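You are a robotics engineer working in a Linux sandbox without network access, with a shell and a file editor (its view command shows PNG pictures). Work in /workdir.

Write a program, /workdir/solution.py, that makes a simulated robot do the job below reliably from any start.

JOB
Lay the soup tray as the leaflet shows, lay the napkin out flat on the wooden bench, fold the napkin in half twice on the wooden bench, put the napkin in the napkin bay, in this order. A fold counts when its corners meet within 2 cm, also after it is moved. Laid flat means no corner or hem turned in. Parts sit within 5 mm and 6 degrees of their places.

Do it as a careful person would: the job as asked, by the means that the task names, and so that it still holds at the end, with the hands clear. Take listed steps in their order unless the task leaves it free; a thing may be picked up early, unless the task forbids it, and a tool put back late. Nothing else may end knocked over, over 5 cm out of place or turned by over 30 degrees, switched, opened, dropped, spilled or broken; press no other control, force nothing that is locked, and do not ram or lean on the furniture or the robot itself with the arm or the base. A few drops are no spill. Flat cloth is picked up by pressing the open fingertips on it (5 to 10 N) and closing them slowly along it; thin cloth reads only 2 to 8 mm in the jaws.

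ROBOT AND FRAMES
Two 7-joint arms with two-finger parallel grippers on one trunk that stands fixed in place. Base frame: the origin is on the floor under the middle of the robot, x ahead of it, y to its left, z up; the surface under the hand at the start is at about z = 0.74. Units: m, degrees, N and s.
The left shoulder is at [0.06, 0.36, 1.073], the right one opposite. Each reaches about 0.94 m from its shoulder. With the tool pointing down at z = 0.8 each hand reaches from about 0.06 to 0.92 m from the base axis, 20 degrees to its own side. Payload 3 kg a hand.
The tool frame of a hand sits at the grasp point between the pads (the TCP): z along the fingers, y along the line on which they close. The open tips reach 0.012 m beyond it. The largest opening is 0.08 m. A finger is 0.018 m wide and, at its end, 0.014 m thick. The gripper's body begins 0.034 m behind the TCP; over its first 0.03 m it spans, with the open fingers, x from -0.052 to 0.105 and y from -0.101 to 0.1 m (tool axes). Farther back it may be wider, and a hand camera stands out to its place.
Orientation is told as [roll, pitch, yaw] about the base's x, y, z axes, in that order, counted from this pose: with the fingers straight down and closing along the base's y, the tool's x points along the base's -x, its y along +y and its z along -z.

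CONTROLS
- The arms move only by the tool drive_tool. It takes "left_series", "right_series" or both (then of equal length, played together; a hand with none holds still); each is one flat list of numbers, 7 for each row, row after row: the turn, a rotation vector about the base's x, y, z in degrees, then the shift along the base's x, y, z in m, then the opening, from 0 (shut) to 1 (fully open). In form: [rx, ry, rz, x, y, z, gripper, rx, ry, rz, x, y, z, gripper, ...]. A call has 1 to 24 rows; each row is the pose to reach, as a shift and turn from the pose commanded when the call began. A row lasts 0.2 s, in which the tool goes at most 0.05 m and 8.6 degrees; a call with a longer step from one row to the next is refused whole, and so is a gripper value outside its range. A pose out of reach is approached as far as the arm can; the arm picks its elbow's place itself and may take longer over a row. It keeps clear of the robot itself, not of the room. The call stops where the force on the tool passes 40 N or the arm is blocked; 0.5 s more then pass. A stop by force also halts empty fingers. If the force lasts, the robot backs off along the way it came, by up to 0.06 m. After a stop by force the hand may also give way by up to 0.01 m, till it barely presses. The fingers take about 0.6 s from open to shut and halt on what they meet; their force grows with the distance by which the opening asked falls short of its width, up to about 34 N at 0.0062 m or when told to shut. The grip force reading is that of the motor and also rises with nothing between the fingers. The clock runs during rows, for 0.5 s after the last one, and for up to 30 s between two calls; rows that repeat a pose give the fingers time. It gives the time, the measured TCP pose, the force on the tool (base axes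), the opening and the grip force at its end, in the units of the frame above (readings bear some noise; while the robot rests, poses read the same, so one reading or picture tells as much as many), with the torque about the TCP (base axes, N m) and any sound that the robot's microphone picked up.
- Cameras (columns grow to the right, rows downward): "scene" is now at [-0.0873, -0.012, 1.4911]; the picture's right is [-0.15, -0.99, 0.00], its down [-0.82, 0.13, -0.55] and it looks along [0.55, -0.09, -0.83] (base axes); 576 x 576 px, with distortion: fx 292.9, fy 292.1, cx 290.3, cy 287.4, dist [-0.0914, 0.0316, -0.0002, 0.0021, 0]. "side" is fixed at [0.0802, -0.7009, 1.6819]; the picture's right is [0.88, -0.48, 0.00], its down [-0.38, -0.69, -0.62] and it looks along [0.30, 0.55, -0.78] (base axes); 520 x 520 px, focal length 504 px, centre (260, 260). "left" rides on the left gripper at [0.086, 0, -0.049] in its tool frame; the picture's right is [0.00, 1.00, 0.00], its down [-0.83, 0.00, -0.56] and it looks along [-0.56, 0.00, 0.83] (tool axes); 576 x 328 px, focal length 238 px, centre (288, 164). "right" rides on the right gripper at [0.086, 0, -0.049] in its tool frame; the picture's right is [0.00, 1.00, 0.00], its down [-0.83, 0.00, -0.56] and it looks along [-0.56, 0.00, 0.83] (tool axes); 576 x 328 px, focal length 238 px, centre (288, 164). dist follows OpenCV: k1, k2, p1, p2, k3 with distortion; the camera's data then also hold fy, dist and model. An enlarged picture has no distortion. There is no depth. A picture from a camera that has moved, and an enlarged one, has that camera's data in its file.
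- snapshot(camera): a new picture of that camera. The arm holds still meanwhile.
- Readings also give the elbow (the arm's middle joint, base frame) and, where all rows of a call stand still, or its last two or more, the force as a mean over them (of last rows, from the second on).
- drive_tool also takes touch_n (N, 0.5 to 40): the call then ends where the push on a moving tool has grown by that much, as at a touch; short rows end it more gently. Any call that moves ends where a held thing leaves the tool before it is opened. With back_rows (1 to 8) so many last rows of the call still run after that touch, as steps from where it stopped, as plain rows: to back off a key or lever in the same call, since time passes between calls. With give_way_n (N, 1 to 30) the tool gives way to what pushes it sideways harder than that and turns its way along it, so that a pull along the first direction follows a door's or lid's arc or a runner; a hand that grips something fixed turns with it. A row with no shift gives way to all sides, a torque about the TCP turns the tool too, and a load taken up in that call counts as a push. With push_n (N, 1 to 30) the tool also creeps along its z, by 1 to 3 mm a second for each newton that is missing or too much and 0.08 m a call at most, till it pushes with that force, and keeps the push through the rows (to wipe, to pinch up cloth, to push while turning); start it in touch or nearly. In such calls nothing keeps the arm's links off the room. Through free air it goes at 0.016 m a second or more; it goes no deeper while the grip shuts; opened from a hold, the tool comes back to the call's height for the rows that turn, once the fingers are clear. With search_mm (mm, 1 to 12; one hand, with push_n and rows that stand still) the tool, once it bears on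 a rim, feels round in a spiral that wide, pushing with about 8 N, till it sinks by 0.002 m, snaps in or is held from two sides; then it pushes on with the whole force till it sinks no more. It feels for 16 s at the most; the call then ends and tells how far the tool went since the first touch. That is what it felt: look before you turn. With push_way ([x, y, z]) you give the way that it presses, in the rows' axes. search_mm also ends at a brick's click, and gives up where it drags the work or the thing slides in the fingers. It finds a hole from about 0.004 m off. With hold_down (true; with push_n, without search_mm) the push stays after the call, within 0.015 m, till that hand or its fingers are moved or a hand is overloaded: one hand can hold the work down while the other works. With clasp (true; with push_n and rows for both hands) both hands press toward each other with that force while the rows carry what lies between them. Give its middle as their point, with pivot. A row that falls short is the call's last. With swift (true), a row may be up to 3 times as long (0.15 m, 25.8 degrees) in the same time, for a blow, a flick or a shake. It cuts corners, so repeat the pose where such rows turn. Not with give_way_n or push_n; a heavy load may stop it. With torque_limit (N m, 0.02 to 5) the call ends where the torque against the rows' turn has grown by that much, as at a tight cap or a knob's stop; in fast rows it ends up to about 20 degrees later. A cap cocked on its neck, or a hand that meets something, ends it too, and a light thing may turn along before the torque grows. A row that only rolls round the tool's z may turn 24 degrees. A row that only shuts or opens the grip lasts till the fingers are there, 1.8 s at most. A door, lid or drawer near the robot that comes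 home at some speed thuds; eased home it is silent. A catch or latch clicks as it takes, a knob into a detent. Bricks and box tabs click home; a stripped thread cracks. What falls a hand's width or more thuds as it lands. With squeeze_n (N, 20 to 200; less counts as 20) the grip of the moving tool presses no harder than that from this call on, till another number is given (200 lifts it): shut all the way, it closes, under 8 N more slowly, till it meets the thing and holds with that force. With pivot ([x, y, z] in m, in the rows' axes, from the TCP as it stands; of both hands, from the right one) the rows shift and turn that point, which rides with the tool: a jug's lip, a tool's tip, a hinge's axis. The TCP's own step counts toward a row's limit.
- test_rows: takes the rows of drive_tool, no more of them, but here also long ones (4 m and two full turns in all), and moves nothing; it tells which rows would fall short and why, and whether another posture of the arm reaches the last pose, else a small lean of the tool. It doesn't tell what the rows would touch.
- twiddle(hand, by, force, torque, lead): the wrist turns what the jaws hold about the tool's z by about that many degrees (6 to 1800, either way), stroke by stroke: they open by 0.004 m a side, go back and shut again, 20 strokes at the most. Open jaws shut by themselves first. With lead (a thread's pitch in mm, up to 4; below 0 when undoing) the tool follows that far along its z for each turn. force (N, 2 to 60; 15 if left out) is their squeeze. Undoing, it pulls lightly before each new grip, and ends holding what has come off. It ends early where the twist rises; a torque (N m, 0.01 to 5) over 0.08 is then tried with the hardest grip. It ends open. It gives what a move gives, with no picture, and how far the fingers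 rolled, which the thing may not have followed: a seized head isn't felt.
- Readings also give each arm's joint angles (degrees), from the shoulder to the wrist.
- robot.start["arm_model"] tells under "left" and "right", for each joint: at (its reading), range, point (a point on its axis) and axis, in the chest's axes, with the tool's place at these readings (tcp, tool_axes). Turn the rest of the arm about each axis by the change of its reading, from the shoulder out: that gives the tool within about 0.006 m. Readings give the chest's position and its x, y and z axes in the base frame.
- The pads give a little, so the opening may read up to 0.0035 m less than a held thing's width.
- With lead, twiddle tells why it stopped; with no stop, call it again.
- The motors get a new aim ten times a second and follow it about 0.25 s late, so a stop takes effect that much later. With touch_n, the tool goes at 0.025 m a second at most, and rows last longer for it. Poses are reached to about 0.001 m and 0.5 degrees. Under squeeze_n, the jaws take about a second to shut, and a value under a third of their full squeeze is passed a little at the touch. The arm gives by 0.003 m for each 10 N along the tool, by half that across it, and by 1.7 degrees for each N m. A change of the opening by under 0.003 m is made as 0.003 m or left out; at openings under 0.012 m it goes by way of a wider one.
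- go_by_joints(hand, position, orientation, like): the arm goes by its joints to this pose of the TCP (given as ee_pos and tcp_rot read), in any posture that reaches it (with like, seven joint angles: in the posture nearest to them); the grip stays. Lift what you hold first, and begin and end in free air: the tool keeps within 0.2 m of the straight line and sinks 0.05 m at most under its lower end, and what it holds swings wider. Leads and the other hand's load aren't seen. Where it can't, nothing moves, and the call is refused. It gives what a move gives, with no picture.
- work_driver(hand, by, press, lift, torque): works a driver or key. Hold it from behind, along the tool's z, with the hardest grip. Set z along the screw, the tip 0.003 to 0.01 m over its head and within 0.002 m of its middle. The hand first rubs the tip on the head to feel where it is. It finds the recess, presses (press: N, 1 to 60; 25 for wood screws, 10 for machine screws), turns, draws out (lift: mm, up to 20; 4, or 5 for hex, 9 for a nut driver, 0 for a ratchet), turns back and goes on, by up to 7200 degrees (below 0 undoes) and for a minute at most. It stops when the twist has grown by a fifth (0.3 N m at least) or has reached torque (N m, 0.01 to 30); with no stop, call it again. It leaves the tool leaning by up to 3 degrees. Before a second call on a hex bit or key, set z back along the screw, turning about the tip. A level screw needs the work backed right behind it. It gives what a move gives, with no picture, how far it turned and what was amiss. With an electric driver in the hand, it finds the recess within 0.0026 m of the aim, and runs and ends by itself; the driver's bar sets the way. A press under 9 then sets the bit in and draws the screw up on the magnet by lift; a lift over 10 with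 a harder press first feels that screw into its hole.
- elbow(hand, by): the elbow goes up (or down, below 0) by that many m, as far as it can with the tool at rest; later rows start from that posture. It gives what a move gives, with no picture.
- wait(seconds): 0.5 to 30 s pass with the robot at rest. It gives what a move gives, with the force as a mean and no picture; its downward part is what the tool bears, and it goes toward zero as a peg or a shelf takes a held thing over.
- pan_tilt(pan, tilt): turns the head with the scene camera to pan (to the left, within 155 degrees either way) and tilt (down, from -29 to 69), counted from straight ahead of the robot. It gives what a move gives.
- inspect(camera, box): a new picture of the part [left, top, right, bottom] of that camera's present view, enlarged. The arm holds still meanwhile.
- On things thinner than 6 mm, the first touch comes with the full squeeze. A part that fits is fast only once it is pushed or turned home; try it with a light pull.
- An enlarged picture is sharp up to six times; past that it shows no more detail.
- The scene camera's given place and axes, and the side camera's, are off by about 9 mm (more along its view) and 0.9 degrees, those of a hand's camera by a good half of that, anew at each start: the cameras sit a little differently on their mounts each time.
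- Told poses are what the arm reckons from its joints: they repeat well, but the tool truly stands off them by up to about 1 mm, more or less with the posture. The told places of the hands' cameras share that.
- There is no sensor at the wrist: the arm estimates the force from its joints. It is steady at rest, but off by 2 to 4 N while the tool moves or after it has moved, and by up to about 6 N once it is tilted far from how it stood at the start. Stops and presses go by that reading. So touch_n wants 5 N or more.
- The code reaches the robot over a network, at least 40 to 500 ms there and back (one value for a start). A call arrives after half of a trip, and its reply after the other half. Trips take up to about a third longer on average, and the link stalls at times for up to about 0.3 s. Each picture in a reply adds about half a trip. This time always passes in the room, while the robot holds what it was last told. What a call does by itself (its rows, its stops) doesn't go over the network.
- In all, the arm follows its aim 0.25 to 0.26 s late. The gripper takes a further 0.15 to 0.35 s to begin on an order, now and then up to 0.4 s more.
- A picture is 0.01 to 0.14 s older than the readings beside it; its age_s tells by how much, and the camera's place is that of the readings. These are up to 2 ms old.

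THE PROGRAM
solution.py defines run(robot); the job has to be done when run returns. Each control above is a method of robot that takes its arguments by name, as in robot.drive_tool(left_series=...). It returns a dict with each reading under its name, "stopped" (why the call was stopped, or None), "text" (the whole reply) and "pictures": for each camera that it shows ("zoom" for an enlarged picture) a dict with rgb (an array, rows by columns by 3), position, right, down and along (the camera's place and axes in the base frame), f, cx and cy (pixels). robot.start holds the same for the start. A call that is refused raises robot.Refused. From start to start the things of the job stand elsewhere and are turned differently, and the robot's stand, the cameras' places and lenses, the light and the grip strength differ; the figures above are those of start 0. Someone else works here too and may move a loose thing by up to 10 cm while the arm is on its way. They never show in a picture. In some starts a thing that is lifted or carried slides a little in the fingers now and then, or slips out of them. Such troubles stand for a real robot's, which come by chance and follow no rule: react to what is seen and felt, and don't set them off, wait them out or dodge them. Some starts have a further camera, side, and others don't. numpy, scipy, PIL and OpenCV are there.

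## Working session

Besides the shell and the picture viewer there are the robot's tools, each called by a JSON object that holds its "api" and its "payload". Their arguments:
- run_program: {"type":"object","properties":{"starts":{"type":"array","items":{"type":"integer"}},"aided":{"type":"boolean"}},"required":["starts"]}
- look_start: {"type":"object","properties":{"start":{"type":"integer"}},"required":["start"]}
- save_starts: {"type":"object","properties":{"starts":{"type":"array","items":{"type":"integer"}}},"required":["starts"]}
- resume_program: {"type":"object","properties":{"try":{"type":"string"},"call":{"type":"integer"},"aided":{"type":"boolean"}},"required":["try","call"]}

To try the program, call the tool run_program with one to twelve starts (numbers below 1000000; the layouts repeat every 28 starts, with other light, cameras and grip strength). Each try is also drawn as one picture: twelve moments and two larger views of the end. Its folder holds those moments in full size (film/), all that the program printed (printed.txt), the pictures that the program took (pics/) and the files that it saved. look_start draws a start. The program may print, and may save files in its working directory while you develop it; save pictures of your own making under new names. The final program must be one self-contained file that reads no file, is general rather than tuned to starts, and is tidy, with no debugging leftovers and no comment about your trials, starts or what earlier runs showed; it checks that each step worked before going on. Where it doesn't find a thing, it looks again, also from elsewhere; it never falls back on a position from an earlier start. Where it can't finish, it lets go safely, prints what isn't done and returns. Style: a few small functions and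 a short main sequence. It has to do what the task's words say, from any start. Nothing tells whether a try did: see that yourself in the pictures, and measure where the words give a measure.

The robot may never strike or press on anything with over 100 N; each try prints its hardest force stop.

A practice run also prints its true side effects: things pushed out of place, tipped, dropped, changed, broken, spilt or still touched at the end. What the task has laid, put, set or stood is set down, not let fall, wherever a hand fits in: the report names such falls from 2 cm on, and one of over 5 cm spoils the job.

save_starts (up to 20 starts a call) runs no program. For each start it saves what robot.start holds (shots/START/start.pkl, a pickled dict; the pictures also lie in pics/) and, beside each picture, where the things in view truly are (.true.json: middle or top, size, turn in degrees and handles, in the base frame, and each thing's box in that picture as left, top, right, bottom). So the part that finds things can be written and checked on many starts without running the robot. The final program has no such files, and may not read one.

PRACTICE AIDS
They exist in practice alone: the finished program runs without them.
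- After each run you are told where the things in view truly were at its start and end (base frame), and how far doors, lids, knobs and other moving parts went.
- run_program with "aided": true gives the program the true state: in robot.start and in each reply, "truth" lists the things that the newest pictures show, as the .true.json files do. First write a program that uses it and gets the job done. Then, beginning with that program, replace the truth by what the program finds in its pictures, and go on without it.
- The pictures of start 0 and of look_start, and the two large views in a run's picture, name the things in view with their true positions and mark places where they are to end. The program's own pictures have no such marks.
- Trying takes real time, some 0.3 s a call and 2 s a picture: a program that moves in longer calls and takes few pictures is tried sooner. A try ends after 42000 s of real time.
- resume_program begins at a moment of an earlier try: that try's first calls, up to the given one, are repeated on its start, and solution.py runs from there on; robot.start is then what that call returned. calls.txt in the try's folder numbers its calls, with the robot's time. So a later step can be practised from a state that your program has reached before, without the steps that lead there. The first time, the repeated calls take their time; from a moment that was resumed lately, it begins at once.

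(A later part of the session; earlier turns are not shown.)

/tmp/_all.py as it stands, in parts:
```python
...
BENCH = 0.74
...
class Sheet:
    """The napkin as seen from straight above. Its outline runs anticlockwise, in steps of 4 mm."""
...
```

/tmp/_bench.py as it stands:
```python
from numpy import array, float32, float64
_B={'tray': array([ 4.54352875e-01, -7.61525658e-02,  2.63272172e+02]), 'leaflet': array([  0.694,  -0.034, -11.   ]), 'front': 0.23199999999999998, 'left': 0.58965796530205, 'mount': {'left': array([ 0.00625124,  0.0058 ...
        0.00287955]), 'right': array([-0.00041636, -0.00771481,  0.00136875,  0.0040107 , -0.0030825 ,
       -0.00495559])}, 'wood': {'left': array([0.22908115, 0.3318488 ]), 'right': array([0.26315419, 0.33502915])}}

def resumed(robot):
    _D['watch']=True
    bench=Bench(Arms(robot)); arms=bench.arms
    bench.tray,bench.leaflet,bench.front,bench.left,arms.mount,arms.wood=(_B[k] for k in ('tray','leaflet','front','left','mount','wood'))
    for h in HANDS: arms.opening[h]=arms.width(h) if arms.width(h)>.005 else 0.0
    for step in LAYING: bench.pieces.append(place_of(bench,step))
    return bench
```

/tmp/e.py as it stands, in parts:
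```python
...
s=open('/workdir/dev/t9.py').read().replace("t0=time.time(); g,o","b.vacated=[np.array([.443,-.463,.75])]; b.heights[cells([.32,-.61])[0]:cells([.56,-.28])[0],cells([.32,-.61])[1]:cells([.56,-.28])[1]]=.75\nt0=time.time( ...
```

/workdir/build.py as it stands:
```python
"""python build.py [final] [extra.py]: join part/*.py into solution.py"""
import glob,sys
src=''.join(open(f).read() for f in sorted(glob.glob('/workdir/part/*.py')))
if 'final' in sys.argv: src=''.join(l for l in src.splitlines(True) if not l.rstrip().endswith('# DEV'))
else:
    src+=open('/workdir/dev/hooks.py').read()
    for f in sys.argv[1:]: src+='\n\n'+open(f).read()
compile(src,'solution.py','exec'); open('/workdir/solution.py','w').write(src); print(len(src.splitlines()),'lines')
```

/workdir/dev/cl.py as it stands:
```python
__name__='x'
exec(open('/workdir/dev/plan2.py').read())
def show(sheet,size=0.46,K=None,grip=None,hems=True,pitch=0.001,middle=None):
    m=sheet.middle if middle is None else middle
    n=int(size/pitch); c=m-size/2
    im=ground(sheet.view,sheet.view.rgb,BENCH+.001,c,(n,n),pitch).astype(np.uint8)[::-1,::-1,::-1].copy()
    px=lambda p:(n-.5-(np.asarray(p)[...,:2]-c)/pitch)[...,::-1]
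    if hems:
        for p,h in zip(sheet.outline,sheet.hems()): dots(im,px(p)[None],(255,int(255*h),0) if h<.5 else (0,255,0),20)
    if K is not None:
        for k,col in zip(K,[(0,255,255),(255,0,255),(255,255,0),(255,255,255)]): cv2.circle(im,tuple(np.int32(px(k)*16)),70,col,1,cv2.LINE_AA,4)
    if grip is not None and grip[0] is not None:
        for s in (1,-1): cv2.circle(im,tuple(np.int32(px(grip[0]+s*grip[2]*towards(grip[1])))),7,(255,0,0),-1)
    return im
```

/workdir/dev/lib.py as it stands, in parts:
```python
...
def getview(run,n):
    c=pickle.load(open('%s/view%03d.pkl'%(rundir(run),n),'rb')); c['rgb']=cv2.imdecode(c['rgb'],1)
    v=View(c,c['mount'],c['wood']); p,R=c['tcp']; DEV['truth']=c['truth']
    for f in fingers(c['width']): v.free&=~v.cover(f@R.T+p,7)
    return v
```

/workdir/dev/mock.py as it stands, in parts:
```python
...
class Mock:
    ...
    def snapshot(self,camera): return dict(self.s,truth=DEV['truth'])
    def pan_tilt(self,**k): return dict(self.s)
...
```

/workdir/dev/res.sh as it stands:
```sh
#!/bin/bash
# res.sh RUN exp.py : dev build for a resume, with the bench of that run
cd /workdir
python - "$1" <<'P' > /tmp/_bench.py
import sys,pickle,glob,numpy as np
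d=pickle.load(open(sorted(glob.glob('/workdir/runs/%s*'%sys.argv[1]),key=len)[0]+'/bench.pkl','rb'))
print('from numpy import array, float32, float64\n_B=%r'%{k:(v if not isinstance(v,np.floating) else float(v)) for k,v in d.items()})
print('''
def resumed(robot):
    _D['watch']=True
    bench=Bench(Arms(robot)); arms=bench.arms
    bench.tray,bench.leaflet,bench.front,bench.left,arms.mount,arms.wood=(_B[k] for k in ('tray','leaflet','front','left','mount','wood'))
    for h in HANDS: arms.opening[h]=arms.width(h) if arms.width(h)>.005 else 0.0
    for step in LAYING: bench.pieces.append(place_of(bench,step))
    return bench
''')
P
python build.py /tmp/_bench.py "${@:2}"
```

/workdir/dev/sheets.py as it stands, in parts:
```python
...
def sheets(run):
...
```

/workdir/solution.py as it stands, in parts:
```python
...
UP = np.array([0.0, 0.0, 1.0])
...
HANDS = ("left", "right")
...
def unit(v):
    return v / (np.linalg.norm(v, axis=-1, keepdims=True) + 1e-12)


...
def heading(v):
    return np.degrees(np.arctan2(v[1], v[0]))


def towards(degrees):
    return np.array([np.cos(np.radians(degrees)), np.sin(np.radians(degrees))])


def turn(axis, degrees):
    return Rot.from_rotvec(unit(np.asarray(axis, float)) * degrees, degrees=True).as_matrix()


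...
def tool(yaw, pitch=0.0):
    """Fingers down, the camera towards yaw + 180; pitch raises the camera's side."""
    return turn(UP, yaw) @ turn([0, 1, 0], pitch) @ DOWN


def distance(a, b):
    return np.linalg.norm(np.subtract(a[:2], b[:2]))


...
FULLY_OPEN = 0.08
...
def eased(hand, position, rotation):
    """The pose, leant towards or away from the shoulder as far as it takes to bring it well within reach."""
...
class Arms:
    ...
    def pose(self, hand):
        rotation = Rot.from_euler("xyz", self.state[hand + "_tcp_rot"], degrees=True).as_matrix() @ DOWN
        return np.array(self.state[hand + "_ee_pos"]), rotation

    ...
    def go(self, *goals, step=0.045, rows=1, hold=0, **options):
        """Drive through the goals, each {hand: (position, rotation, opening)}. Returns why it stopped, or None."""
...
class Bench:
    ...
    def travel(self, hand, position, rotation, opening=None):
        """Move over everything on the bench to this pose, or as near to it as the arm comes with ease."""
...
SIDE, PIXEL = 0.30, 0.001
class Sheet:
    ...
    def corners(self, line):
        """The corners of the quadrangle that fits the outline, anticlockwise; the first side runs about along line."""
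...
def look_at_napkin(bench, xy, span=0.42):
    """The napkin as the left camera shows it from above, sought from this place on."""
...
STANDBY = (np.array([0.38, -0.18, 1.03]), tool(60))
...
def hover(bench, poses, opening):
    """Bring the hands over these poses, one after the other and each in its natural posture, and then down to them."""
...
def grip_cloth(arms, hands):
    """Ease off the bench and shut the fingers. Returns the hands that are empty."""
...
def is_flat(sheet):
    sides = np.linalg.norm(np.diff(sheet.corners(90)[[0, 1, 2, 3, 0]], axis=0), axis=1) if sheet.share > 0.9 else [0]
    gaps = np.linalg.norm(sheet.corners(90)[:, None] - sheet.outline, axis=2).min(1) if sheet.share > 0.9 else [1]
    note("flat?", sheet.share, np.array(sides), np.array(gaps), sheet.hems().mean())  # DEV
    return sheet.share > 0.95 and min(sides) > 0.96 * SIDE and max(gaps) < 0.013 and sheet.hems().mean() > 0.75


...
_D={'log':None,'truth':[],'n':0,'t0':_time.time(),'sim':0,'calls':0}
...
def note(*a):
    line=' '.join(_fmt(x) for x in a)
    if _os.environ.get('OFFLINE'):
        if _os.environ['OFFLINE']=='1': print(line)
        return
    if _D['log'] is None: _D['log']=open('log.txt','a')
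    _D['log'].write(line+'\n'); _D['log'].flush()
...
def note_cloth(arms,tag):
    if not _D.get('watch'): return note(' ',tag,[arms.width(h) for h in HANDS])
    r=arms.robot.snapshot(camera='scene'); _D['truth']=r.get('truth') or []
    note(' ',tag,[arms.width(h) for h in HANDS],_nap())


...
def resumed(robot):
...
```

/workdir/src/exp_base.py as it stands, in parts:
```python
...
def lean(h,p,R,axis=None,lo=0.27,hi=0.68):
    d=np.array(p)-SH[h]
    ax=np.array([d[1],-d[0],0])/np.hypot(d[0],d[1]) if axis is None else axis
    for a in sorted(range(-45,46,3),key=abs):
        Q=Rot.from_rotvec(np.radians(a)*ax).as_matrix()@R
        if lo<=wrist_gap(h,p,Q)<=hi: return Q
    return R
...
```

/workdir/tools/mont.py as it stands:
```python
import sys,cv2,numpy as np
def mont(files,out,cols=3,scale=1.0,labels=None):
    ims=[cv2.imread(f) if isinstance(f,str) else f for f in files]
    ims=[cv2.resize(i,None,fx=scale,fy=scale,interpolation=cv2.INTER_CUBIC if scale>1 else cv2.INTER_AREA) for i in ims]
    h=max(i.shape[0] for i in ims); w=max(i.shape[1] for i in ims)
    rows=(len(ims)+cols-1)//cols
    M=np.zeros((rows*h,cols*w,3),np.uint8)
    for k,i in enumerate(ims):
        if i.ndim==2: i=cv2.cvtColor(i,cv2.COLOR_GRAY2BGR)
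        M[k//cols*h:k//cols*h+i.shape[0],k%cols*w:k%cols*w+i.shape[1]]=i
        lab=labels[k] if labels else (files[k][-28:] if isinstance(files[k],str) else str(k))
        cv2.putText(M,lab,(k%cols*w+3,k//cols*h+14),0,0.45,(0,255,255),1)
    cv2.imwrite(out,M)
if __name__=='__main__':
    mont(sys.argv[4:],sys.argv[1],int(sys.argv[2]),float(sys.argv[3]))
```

View /workdir/view/a.png

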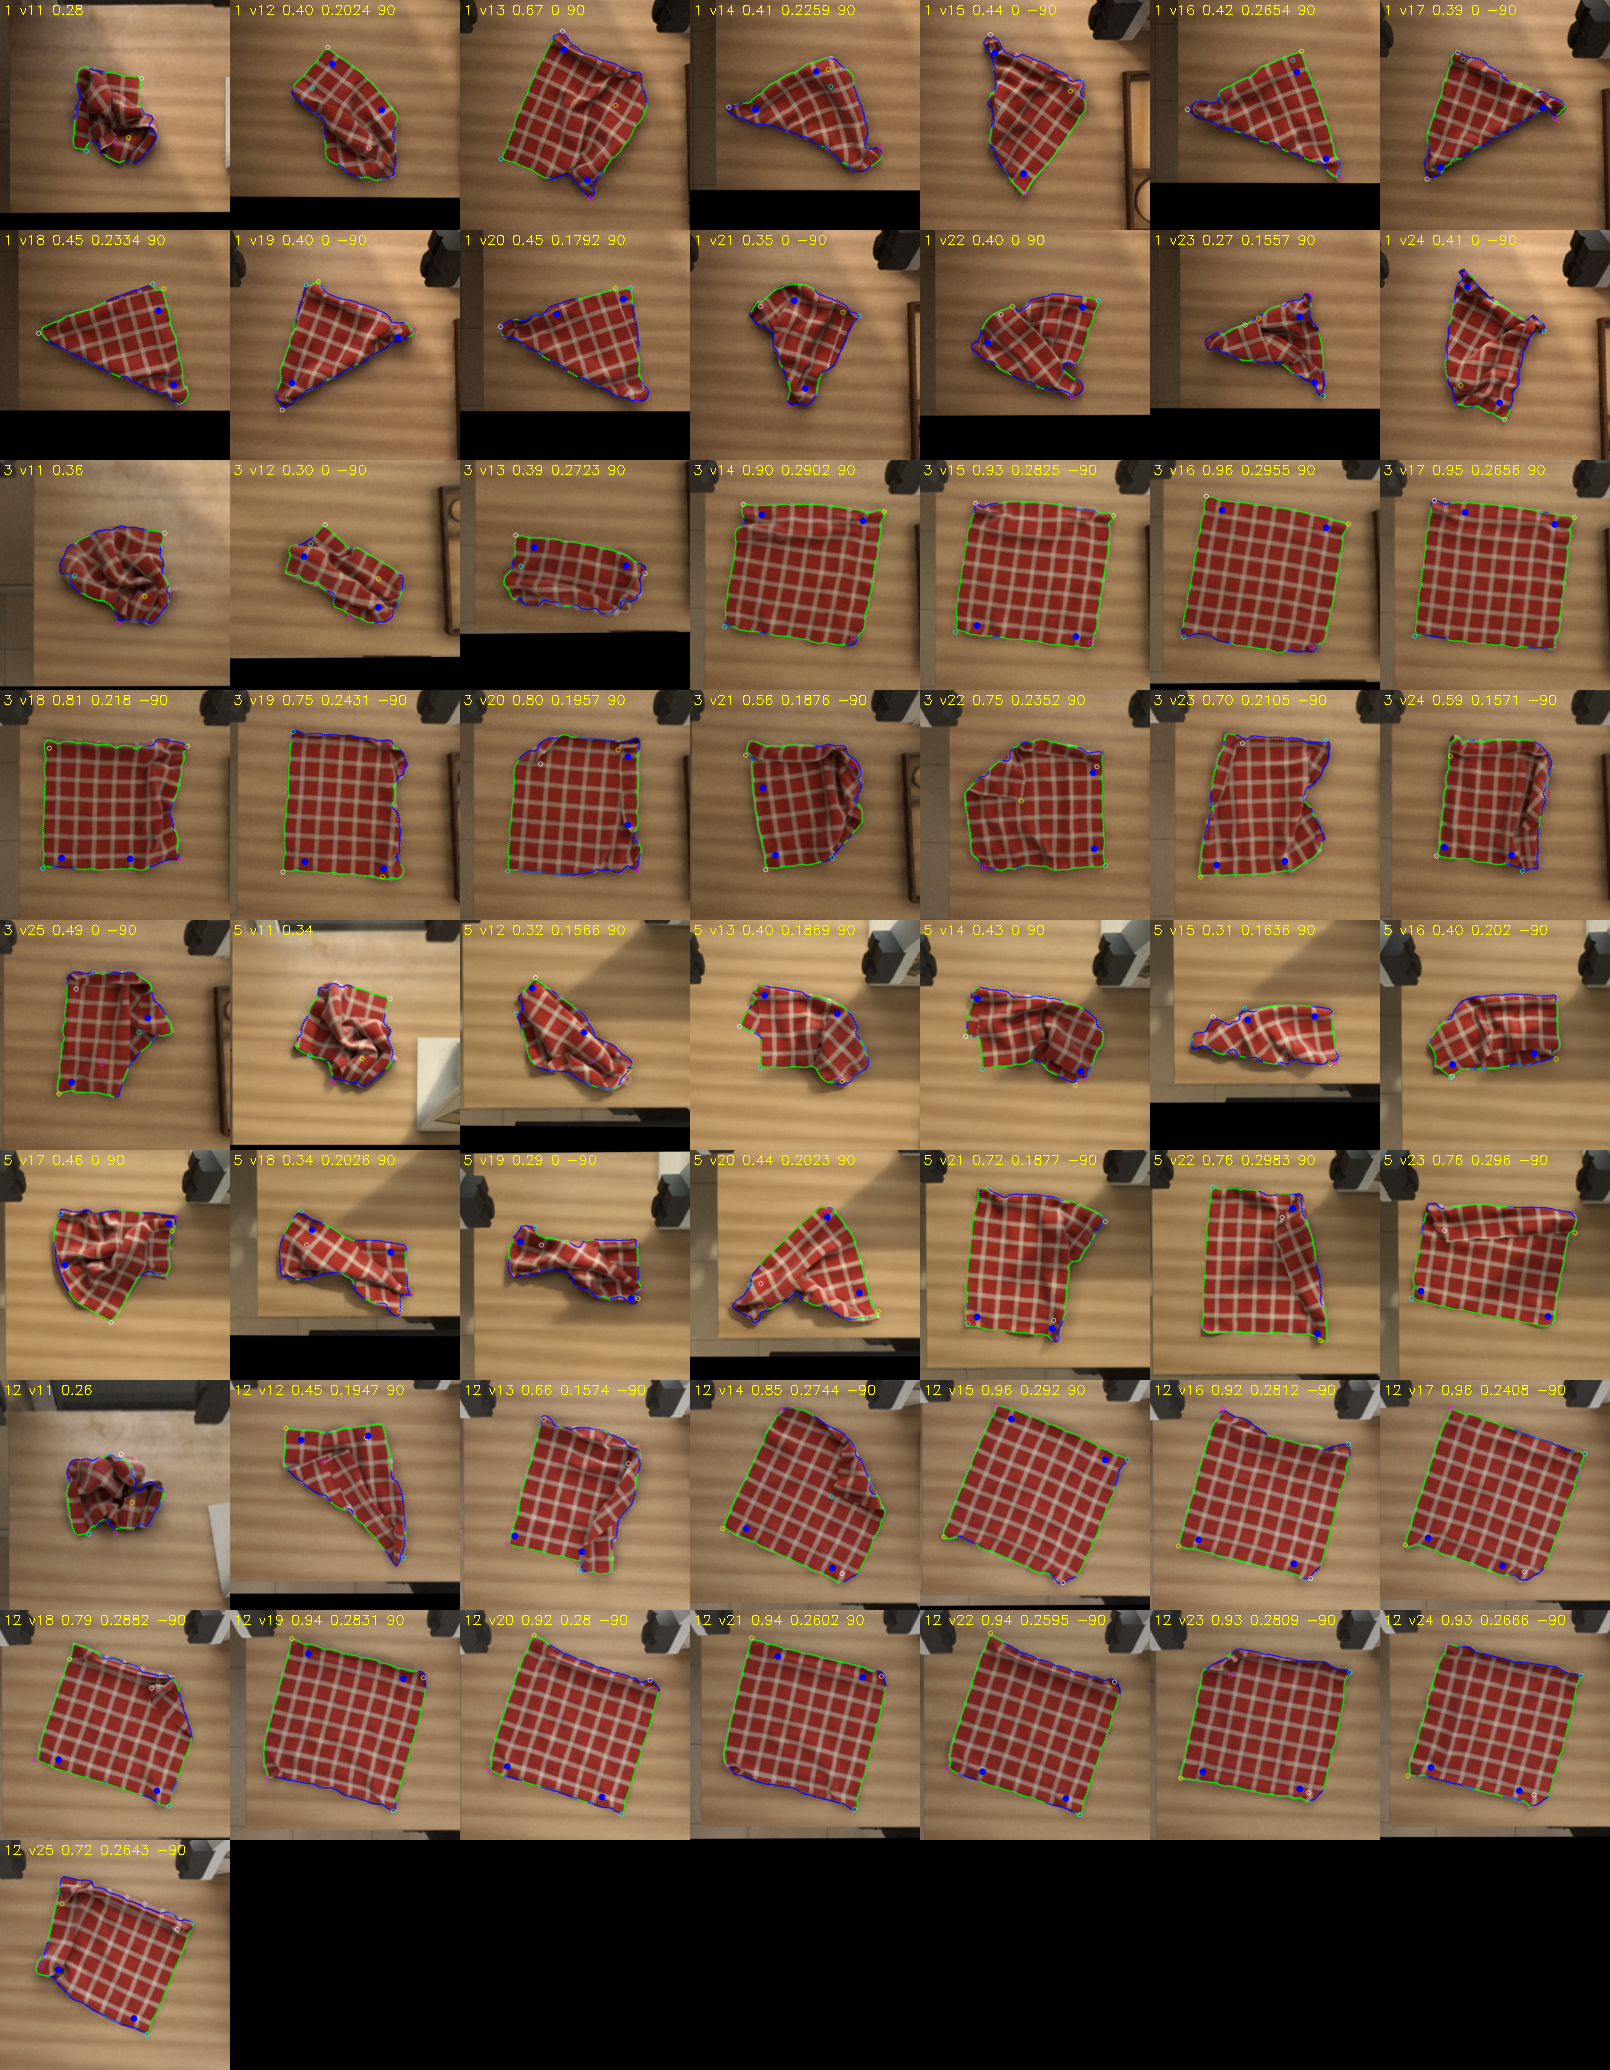

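```bash
cd /workdir && cat > /tmp/z.py <<'E'
import sys; sys.argv=sys.argv[:1]
exec(open('/workdir/dev/sheets.py').read())
ims=[];labs=[]
for run,ns in (('047_start12',range(14,25)),('047_start3',range(14,19))):
  for d in sheets(run):
    if d['n'] not in ns: continue
    sh=Sheet(getview(run,d['n']),d['mid'],BENCH+.001)
    for i in ((3,) if '12' in run else (1,3)):
        k=d['K'][i]
        ims.append(show(sh,0.13,d['K'],None,False,0.0005,k[:2])); labs.append('v%d c%d z%d'%(d['n'],i,k[2]*1000))
mont(ims,'/workdir/view/a.png',7,1,labs)
E
python /tmp/z.py; grep -E "^ sheet|^grip|pinched|hang|laid|released" runs/047_start12/log.txt | cut -c1-190 | sed -n 19,50p
```

```text
grip ([0.3463 0.3652] 65.72 0.09891) 0.2744 -90
  pinched (0.0065 0.0025) NAP open 0.75 top 0.776 d [268, 219, 144, 226, 210, 353] K [[393, 482, 776], [635, 368, 758], [436, 279, 741], [294, 279, 767]]
  hang (0.0018 0.0025) NAP open 0.11 top 1.076 d [283, 271, 280, 245, 391, 371] K [[659, 444, 1059], [664, 421, 777], [600, 159, 798], [586, 211, 1073]]
  laid (0.0022 0.0025) NAP open 0.87 top 0.773 d [291, 297, 269, 243, 412, 360] K [[357, 538, 752], [628, 432, 754], [515, 158, 745], [291, 305, 769]]
  released (0.0299 0.0302) NAP open 0.93 top 0.756 d [294, 296, 289, 266, 415, 394] K [[355, 541, 746], [628, 432, 754], [516, 158, 745], [260, 293, 741]]
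 sheet v15 share 0.960 whole 1 [0.4427 0.3516] NAP open 0.93 top 0.756 d [294, 296, 289, 266, 415, 394] K [[355, 541, 746], [628, 432, 754], [516, 158, 745], [260, 293, 741]]
grip ([0.5579 0.3024] 66.59 0.1072) 0.292 90
  pinched (0.0014 0.0022) NAP open 0.87 top 0.763 d [288, 266, 271, 282, 404, 377] K [[369, 542, 741], [624, 409, 763], [518, 166, 745], [271, 278, 741]]
  hang (0.0014 0.0022) NAP open 0.09 top 1.066 d [266, 271, 265, 279, 401, 361] K [[332, 559, 789], [363, 524, 1051], [263, 272, 1060], [259, 290, 796]]
  laid (0.0014 0.0022) NAP open 0.88 top 0.764 d [297, 278, 271, 283, 404, 394] K [[373, 533, 741], [655, 439, 747], [563, 177, 751], [305, 258, 741]]
  released (0.0302 0.0302) NAP open 0.90 top 0.764 d [300, 273, 292, 284, 414, 399] K [[373, 534, 741], [659, 442, 742], [586, 179, 741], [305, 258, 741]]
 sheet v16 share 0.915 whole 1 [0.4795 0.3534] NAP open 0.90 top 0.764 d [300, 273, 292, 284, 414, 399] K [[373, 534, 741], [659, 442, 742], [586, 179, 741], [305, 258, 741]]
grip ([0.3604 0.3919] 75.8 0.103) 0.2812 -90
  pinched (0.0014 0.0014) NAP open 0.87 top 0.766 d [298, 280, 288, 252, 405, 386] K [[365, 519, 748], [654, 447, 742], [581, 177, 742], [310, 273, 741]]
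  hang (0.0014 0.0014) NAP open 0.13 top 1.065 d [291, 284, 231, 257, 410, 333] K [[657, 443, 1065], [654, 417, 775], [551, 153, 795], [581, 202, 1019]]
  laid (0.0014 0.0014) NAP open 0.93 top 0.764 d [296, 296, 273, 257, 420, 370] K [[354, 537, 757], [633, 439, 745], [537, 159, 746], [296, 287, 741]]
  released (0.0306 0.0302) NAP open 0.95 top 0.756 d [300, 296, 276, 255, 420, 374] K [[348, 534, 744], [633, 439, 745], [538, 159, 746], [292, 285, 741]]
 sheet v17 share 0.961 whole 1 [0.4521 0.3471] NAP open 0.95 top 0.756 d [300, 296, 276, 255, 420, 374] K [[348, 534, 744], [633, 439, 745], [538, 159, 746], [292, 285, 741]]
grip ([0.3329 0.4083] 69.46 0.08297) 0.2408 -90
  pinched (0.0022 0.0022) NAP open 0.87 top 0.761 d [278, 295, 269, 245, 399, 367] K [[353, 525, 741], [618, 442, 745], [521, 163, 746], [284, 290, 741]]
  hang (0.0022 0.0022) NAP open 0.10 top 1.071 d [256, 263, 249, 217, 373, 319] K [[317, 539, 1048], [350, 531, 794], [238, 293, 779], [250, 334, 1024]]
  laid (0.0022 0.0022) NAP open 0.79 top 0.768 d [233, 295, 253, 186, 374, 297] K [[612, 442, 745], [392, 519, 741], [298, 239, 742], [549, 267, 744]]
  released (0.0302 0.0299) NAP open 0.79 top 0.772 d [223, 295, 249, 181, 369, 286] K [[604, 446, 743], [393, 518, 741], [298, 239, 742], [544, 275, 741]]
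 sheet v18 share 0.792 whole 1 [0.467 0.3516] NAP open 0.79 top 0.772 d [223, 295, 249, 181, 369, 286] K [[604, 446, 743], [393, 518, 741], [298, 239, 742], [544, 275, 741]]
grip ([0.3616 0.3658] 72.16 0.1073) 0.2882 -90
  pinched (0.0022 0.0018) NAP open 0.70 top 0.772 d [195, 258, 225, 182, 351, 244] K [[577, 472, 742], [383, 489, 753], [313, 241, 744], [531, 296, 741]]
  hang (0.0022 0.0018) NAP open 0.09 top 1.068 d [273, 264, 273, 284, 409, 362] K [[702, 468, 795], [647, 430, 1060], [584, 174, 1054], [613, 199, 784]]
  laid (0.0022 0.0018) NAP open 0.88 top 0.765 d [282, 260, 275, 287, 410, 368] K [[632, 491, 743], [353, 527, 757], [282, 277, 750], [550, 216, 759]]
  released (0.0302 0.0299) NAP open 0.92 top 0.759 d [296, 272, 286, 287, 418, 388] K [[632, 491, 743], [340, 542, 746], [272, 279, 741], [550, 216, 759]]
 sheet v19 share 0.941 whole 1 [0.4514 0.3801] NAP open 0.92 top 0.759 d [296, 272, 286, 287, 418, 388] K [[632, 491, 743], [340, 542, 746], [272, 279, 741], [550, 216, 759]]
grip ([0.5735 0.357] 75.08 0.1026) 0.2831 90
  pinched (0.0018 0.0025) NAP open 0.84 top 0.768 d [269, 288, 278, 240, 396, 362] K [[625, 477, 768], [368, 553, 743], [284, 278, 741], [560, 246, 760]]
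```

View /workdir/view/a.png

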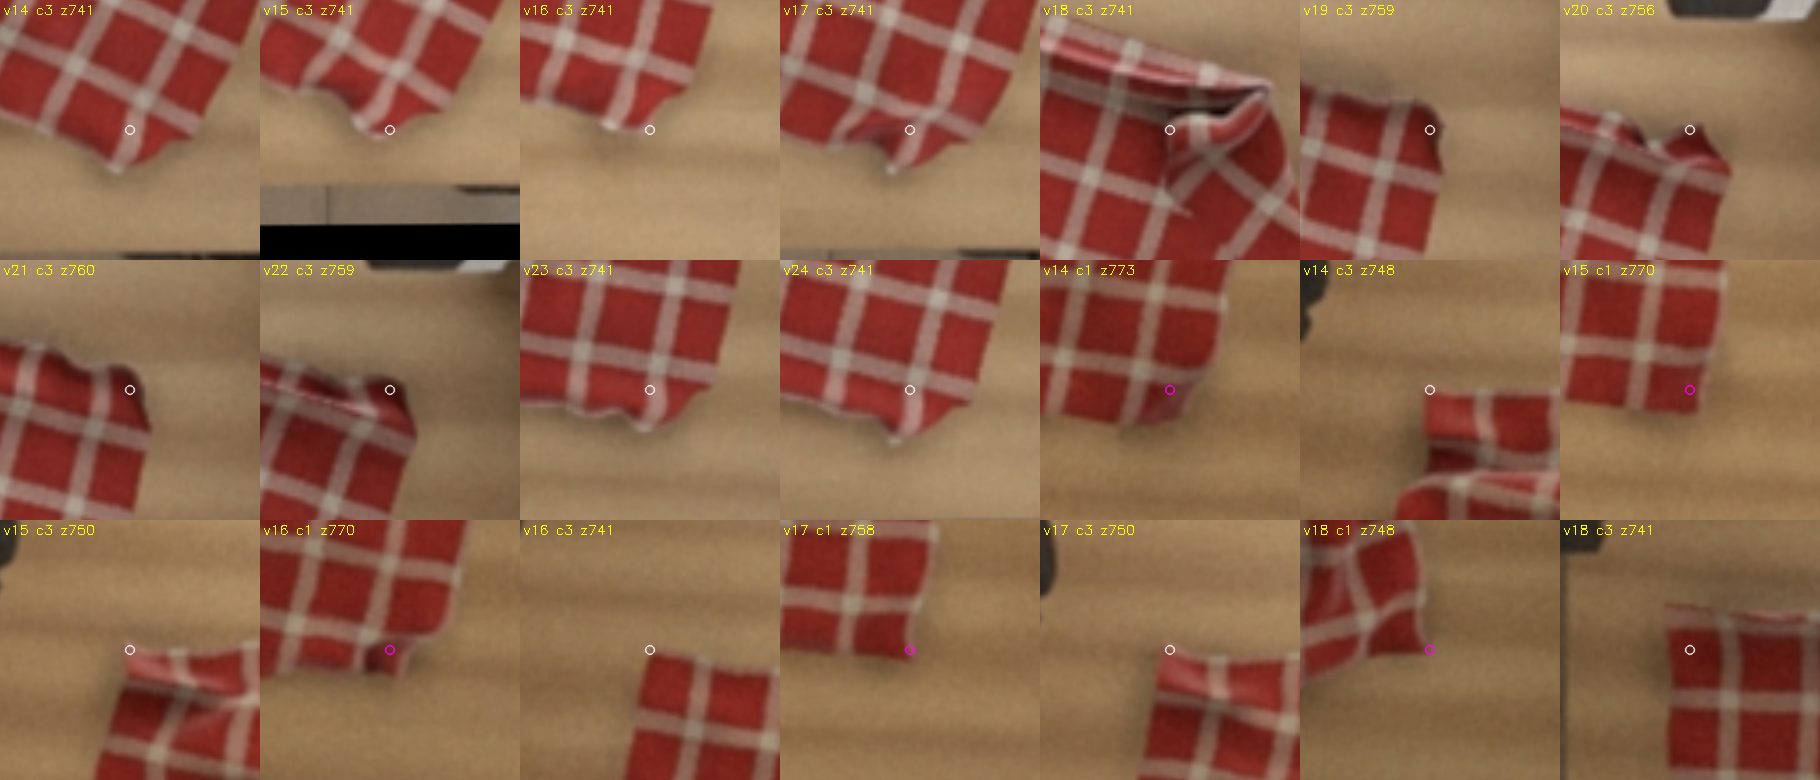

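```bash
cd /workdir
cat > dev/exp/prim2.py <<'E'
def snap(arms,tag,cams=HANDS):
    _D['k']=_D.get('k',0)+1
    for c in cams:
        r=arms.robot.snapshot(camera=c); cv2.imwrite('s%02d_%s_%s.png'%(_D['k'],tag,c[0]),r['pictures'][c]['rgb'][...,::-1])
    note_cloth(arms,tag)
class Hold:
    """spots = inner finger faces {hand: xy}; way = outward closing direction; lean {hand: deg}"""
    def __init__(s,spots,way,lean): s.spots,s.way,s.lean=spots,way,lean
    def line(s): return s.way+90*np.sign(towards(s.way+90)@(s.spots['left']-s.spots['right']))
    def poses(s,o,z=0.0,tip=0.0,sunk=None,ease=False):
        out={}; line=s.line(); w=towards(s.way)
        for h,xy in s.spots.items():
            side=1 if h=='left' else -1
            R=turn(at(towards(s.way+90),0),tip)@tool(line+90+90*side,-s.lean[h])
            p=at(xy+o/2*w,BENCH+z+(o/2+0.014)*np.sin(np.radians(tip))+(sunk[h] if sunk else 0))-R@np.array([0.009*np.sign(s.lean[h]),0,0.012])
            out[h]=(*(eased(h,p,R) if ease else (p,R)),o)
        return out
    def at(s,d,z): return {h:p[:2] for h,p in Hold({h:xy+d*towards(s.way) for h,xy in s.spots.items()},s.way,s.lean).poses(0,z,ease=z>0.03).items()}
    def mid(s): return (s.spots['left']+s.spots['right'])/2
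    def to(s,mid,way):
        R=turn(UP,way-s.way)[:2,:2]
        return Hold({h:mid+R@(xy-s.mid()) for h,xy in s.spots.items()},way,s.lean)
def press(arms,hold,o,push,tip=0):
    arms.go({h:() for h in HANDS},rows=5,push_n=6)
    if push>6: arms.go({h:() for h in HANDS},rows=4,push_n=push)
    P=hold.poses(o,0,tip); sunk={h:arms.pose(h)[0][2]-P[h][0][2] for h in HANDS}
    note('sunk',[round(1000*sunk[h],1) for h in HANDS]); return sunk
def nip(bench,hold,o,thick=0,push=6,shove=0.012):
    arms=bench.arms
    first=o+0.014+0.012 if thick else o
    tip=np.degrees(np.arcsin(thick/(first+0.014)))
    if not hover(bench,{h:p[:2] for h,p in hold.poses(first,0.012,tip).items()},first): note('hover failed'); return False
    if thick:
        sunk=press(arms,hold,first,15,tip)
        arms.go(*(hold.poses(x,0,tip,sunk) for x in np.linspace(first,o+0.014-shove,4)),rows=2,push_n=15)
        snap(arms,'shoved')
        arms.go(hold.poses(o+0.018-shove,0.004,tip),hold.poses(o+0.018-shove,0.025),hold.poses(o-shove,0.025),hold.poses(o-shove,0.008),rows=2,hold=1)
        o-=shove
    sunk=press(arms,hold,o,push)
    snap(arms,'pressed')
    arms.go(*(hold.poses(x,0,0,sunk) for x in np.linspace(o,0.008,5)),rows=2,push_n=push)
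    empty=grip_cloth(arms,HANDS)
    snap(arms,'nipped')
    return not empty
def unpinch(bench,hold,o):
    arms=bench.arms
    arms.go(hold.at(0,0.005),hold=1)
    sunk=press(arms,hold,0,6)
    snap(arms,'down')
    arms.go(*(hold.poses(x,0,0,sunk) for x in np.linspace(0.012,o,5)),rows=2,push_n=6,hold=2)
    snap(arms,'opened')
    arms.go(hold.poses(o,0.05),rows=3)
    snap(arms,'released')
def drape_fold(bench,hold,end,reach,L):
    """end: where the hold should end; reach: hem beyond the inner finger; L: cloth hanging below the fingers"""
    arms=bench.arms
    arms.go(hold.at(0,0.04),hold.at(-0.1,L+0.03),step=0.035)
    m0=hold.mid()-0.1*towards(hold.way); m1=end.mid()+(reach+0.07)*towards(end.way); n=int(abs(end.way-hold.way)/15)+1
    arms.go(*(hold.to(m0+s*(m1-m0),hold.way+s*(end.way-hold.way)).at(0,L+0.03) for s in np.arange(1,n+1)/n),step=0.04,hold=3)
    snap(arms,'hang',[])
    arms.go(end.at(reach+0.01,L-0.02),end.at(reach-0.175,L-0.165),step=0.03)
    arms.go(end.at(reach-0.15,0.11),end.at(-0.04,0.06),step=0.03,hold=2)
    snap(arms,'half')
def aim(hold,targets,reach,inset):
    """the hold whose corners come on the targets {hand: xy}"""
    line=heading(targets['left']-targets['right']); way=line+90*np.sign(towards(line+90)@towards(hold.way))
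    return hold.to((targets['left']+targets['right'])/2-reach*towards(way)+inset*towards(line),way)
E
cat > dev/exp/e49.py <<'E'
def run(robot):
    bench=resumed(robot); arms=bench.arms
    robot.pan_tilt(pan=25,tilt=52)
    bench.travel('right',*STANDBY,FULLY_OPEN)
    sheet=look_at_napkin(bench,(0.47,0.35)); note('flat',is_flat(sheet),bench.tray)
    if sheet.share<0.9: return
    K=_D['K'][:,:2].copy(); order=np.argsort(-K[:,0]); r,l=sorted(order[:2],key=lambda i:K[i,1]); fr,fl=sorted(order[2:],key=lambda i:K[i,1])
    line=heading(K[l]-K[r]); way=line-90; o=0.040; reach=o+0.013; u=towards(line); w=towards(way)
    hold=Hold({'right':K[r]-reach*w+0.011*u,'left':K[l]-reach*w-0.011*u},way,dict(left=0,right=0))
    if not nip(bench,hold,o): return
    end=hold.to(np.array([0.52,0.24]),-80)
    drape_fold(bench,hold,end,reach,SIDE-reach+0.003)
    K=_D['K'][:,:2]; end=aim(end,{'right':K[fr],'left':K[fl]},reach,0)
    arms.go(end.at(0.005,0.025),step=0.02)
    unpinch(bench,end,o)
    bench.travel('right',*STANDBY)
    sheet=look_at_napkin(bench,(0.52,0.26),0.33)
    # fold 2
    K=_D['K'][:,:2].copy(); C=sheet.corners(10); note('C',C)
    u=unit(C[3]-C[0]); line=heading(u); way=line+90; w=towards(way); o=0.056; reach=o+0.013
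    ends=np.array([K[r],K[fr]]); O=C[0]+u*max((ends-C[0])@u)+w*np.mean((ends-C[0])@w)
    hold=Hold({'right':O-reach*w+0.009*u,'left':C[3]-reach*w-0.004*u},way,dict(left=20,right=5))
    note('spacing',distance(*hold.spots.values()))
    if not nip(bench,hold,o,0.0014): return
    end=hold.to(np.array([0.46,0.24]),180+10)
    drape_fold(bench,hold,end,reach,SIDE-reach+0.003)
    K=_D['K'][:,:2]; T=(K[l]+K[fl])/2; w=towards(end.way); u=towards(end.line())
    end=end.to(end.mid()+T+0.009*u-reach*w-end.spots['right'],end.way)
    arms.go(end.at(0.005,0.025),step=0.02)
    unpinch(bench,end,o)
    bench.travel('right',*STANDBY)
    sheet=look_at_napkin(bench,(0.46,0.24),0.28)
E
dev/res.sh 047_start6 dev/exp/prim2.py dev/exp/e49.py && python -c "import ast;ast.parse(open('solution.py').read())"
```

```text
1719 lines
```

{"api": "resume_program", "payload": {"try": "007_start6", "call": 51, "aided": true}}

```text
start 6: the program ran to its end; ended at 203 s after 67 calls; force stops 0; side effects: napkin is still touched; picture: runs/049_start6/film.png
truly, at the start (base frame, m): soup tray middle [0.454, -0.077, 0.751], turned -97.0 degrees; straw bowl stand middle [0.269, -0.413, 0.762], turned -96.0 degrees; clay soup bowl middle [0.304, -0.546, 0.781], turned -171.0 degrees; soup bowl lid middle [0.432, -0.456, 0.771], turned -88.0 degrees; sauce dish middle [0.563, -0.413, 0.767], turned -88.0 degrees; sauce dish middle [0.541, -0.547, 0.767], turned -50.0 degrees; sauce dish middle [0.429, -0.552, 0.767], turned -81.0 degrees; cork coaster middle [0.42, -0.352, 0.757], turned -88.0 degrees; red clay tumbler middle [0.504, -0.349, 0.786], turned -88.0 degrees; salt shaker middle [0.664, -0.412, 0.769], turned 148.0 degrees; napkin middle [0.834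, 0.411, 0.758], its own corners [[0.805, 0.379, 0.741], [0.777, 0.456, 0.78], [0.783, 0.482, 0.741], [0.909, 0.354, 0.741]], 26% lying open; wooden bench top [0.63, -0.1, 0.74], turned -90.0 degrees; napkin bay top [0.414, -0.01, 0.746], turned -97.0 degrees; tray leaflet middle [0.785, -0.052, 0.873], turned -101.0 degrees; table ware board middle [0.429, -0.438, 0.745], turned -88.0 degrees
truly, at the end (base frame, m): soup tray middle [0.454, -0.077, 0.751], turned -97.0 degrees; straw bowl stand middle [0.269, -0.413, 0.762], turned -96.0 degrees; clay soup bowl middle [0.304, -0.546, 0.781], turned -171.0 degrees; soup bowl lid middle [0.432, -0.456, 0.771], turned -88.0 degrees; sauce dish middle [0.563, -0.413, 0.767], turned -88.0 degrees; sauce dish middle [0.541, -0.547, 0.767], turned -50.0 degrees; sauce dish middle [0.429, -0.552, 0.767], turned -81.0 degrees; cork coaster middle [0.42, -0.352, 0.757], turned -88.0 degrees; red clay tumbler middle [0.504, -0.349, 0.786], turned -88.0 degrees; salt shaker middle [0.664, -0.412, 0.769], turned 148.0 degrees; napkin middle [0.521, 0.209, 0.744], its own corners [[0.443, 0.144, 0.75], [0.429, 0.112, 0.748], [0.676, 0.17, 0.741], [0.671, 0.185, 0.742]], 44% lying open; wooden bench top [0.63, -0.1, 0.74], turned -90.0 degrees; napkin bay top [0.414, -0.01, 0.746], turned -97.0 degrees; tray leaflet middle [0.785, -0.052, 0.873], turned -101.0 degrees
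```

```bash
cd /workdir && cat > tools/lg.sh <<'E'
#!/bin/bash
# lg.sh RUN : log without the plain moves
grep -vE "^  go t=[0-9.]+ r=[0-9]+  +[({]|^  view|^repose " /workdir/runs/$1/log.txt | cut -c1-${2:-200}
E
chmod +x tools/lg.sh; tools/lg.sh 049_start6 260; tail -12 runs/049_start6/log.txt | cut -c1-260; python tools/mont.py view/a.png 4 0.75 runs/049_start6/s0*_l.png runs/049_start6/s0*_r.png
```

```text
 sheet v1 share 0.977 whole 1 [0.443 0.3949] NAP open 0.95 top 0.750 d [307, 284, 296, 299, 428, 411] K [[594, 240, 741], [288, 265, 742], [298, 549, 745], [594, 539, 741]]
flat? 0.9775 [0.301 0.2952 0.2906 0.2982] [0.0057 0.0047 0.0017 0.0068] 0.8488
flat True [0.4544 -0.0762 263.3]
sunk (1.7 1.5)
  pressed (0.04 0.0398) NAP open 0.95 top 0.750 d [307, 284, 297, 299, 428, 411] K [[594, 240, 740], [288, 265, 742], [298, 549, 745], [595, 539, 740]]
  nipped (0.0022 0.0037) NAP open 0.88 top 0.756 d [268, 289, 263, 300, 405, 388] K [[560, 239, 740], [293, 259, 742], [298, 548, 745], [561, 539, 740]]
  hang (0.0022 0.0022) NAP open 0.13 top 1.033 d [235, 280, 247, 300, 385, 369] K [[396, 79, 1012], [403, 92, 777], [676, 153, 759], [690, 138, 1005]]
  half (0.0022 0.0022) NAP open 0.57 top 0.813 d [115, 293, 136, 300, 319, 325] K [[366, 240, 792], [382, 138, 741], [673, 172, 741], [660, 300, 785]]
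sunk (2.1 3.1)
  down (0.0022 0.0022) NAP open 0.48 top 0.758 d [41, 292, 37, 300, 299, 298] K [[374, 176, 742], [383, 136, 742], [673, 171, 741], [672, 208, 741]]
  opened (0.0403 0.0396) NAP open 0.48 top 0.758 d [43, 287, 17, 301, 299, 292] K [[377, 139, 742], [395, 100, 746], [675, 164, 740], [675, 181, 741]]
  released (0.0403 0.0403) NAP open 0.49 top 0.758 d [33, 291, 14, 299, 300, 291] K [[379, 129, 741], [394, 100, 742], [677, 166, 741], [674, 180, 742]]
 sheet v2 share 0.494 whole 1 [0.5111 0.2096] NAP open 0.49 top 0.758 d [33, 291, 14, 299, 300, 291] K [[379, 129, 741], [394, 100, 742], [677, 166, 741], [674, 180, 742]]
C [0.3917 0.1102 0.6803 0.169 0.6517 0.3229 0.3511 0.2395]
spacing 0.1008
sunk (-0.2 0.2)
  shoved (0.059 0.0568) NAP open 0.46 top 0.766 d [32, 284, 15, 282, 285, 283] K [[392, 135, 743], [399, 104, 749], [675, 170, 741], [670, 184, 742]]
sunk (0.4 1.9)
  pressed (0.0438 0.044) NAP open 0.47 top 0.765 d [33, 290, 16, 276, 278, 289] K [[401, 130, 753], [395, 100, 742], [676, 170, 741], [671, 185, 742]]
  nipped (0 0.011) NAP open 0.44 top 0.775 d [35, 254, 16, 232, 235, 253] K [[443, 144, 750], [429, 112, 748], [676, 170, 741], [671, 185, 742]]
  go t=189.2 r=583  {'push_n': 15} (l [0.3814 0.236 0.755] [0.5 -19.8 -72.9] err 6.6 [-0.3 5.8 13.4] 0.0799 0.1) (r [0.4033 0.1564 0.7537] [-0.9 -4.7 107.5] err 1.8 [-2.3 -5.8 13.2] 0.0801 0.2)
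sunk (-0.2 0.2)
  go t=191.8 r=606  {'push_n': 15} (r [0.4138 0.1593 0.754] [-1.1 -5.4 107.5] err 1.7 [-6.9 -4.6 14.4] 0.0568 0.1) (l [0.3883 0.24 0.7548] [0.4 -20.1 -72.7] err 4.7 [-12 -1.8 15.2] 0.059 3)
  shoved (0.059 0.0568) NAP open 0.46 top 0.766 d [32, 284, 15, 282, 285, 283] K [[392, 135, 743], [399, 104, 749], [675, 170, 741], [670, 184, 742]]
  go t=194.6 r=632   (r [0.4219 0.1584 0.7548] [0.4 -4.8 107.3] err 6.2 [-2.1 -0.4 0.9] 0.044 0) (l [0.4025 0.2477 0.7571] [0.9 -20 -72.7] err 7 [-1.2 -0.4 0.9] 0.044 0)
  go t=196.2 r=650  {'push_n': 6} (l [0.4027 0.2462 0.7548] [0.7 -19.9 -72.8] err 2.8 [-1.2 3.1 4.9] 0.0438 0.1) (r [0.4221 0.1589 0.7546] [0.3 -4.8 107.2] err 0.6 [-1.9 -2 5.8] 0.044 0.1)
sunk (0.4 1.9)
  pressed (0.0438 0.044) NAP open 0.47 top 0.765 d [33, 290, 16, 276, 278, 289] K [[401, 130, 753], [395, 100, 742], [676, 170, 741], [671, 185, 742]]
  go t=200.0 r=703  {'push_n': 6} (r [0.4382 0.1663 0.7548] [0 -5.4 108] err 1 [-3.4 0.6 6.8] 0.0112 15.5) (l [0.4158 0.2517 0.7546] [-0.1 -19.9 -72.3] err 0.8 [-5.6 2.5 2.5] 0.0077 0.1)
  go t=201.2 r=717   (l [0.4161 0.2517 0.7546] [0 -19.8 -72.3] err 1 [-3.8 2.2 3.6] 0 6.6) (r [0.4381 0.1663 0.7548] [0 -5.4 107.9] err 1 [-2.3 0.3 5] 0.011 14.9)
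  go t=202.6 r=730   (l [0.4155 0.2508 0.7561] [-0.1 -19.9 -72.3] err 1.2 [-0.5 -0.9 -1.8] 0 6.7) (r [0.4383 0.1654 0.755] [0.1 -5.3 107.9] err 2 [-2.2 0.3 1.7] 0.011 14.2)
  nipped (0 0.011) NAP open 0.44 top 0.775 d [35, 254, 16, 232, 235, 253] K [[443, 144, 750], [429, 112, 748], [676, 170, 741], [671, 185, 742]]
```

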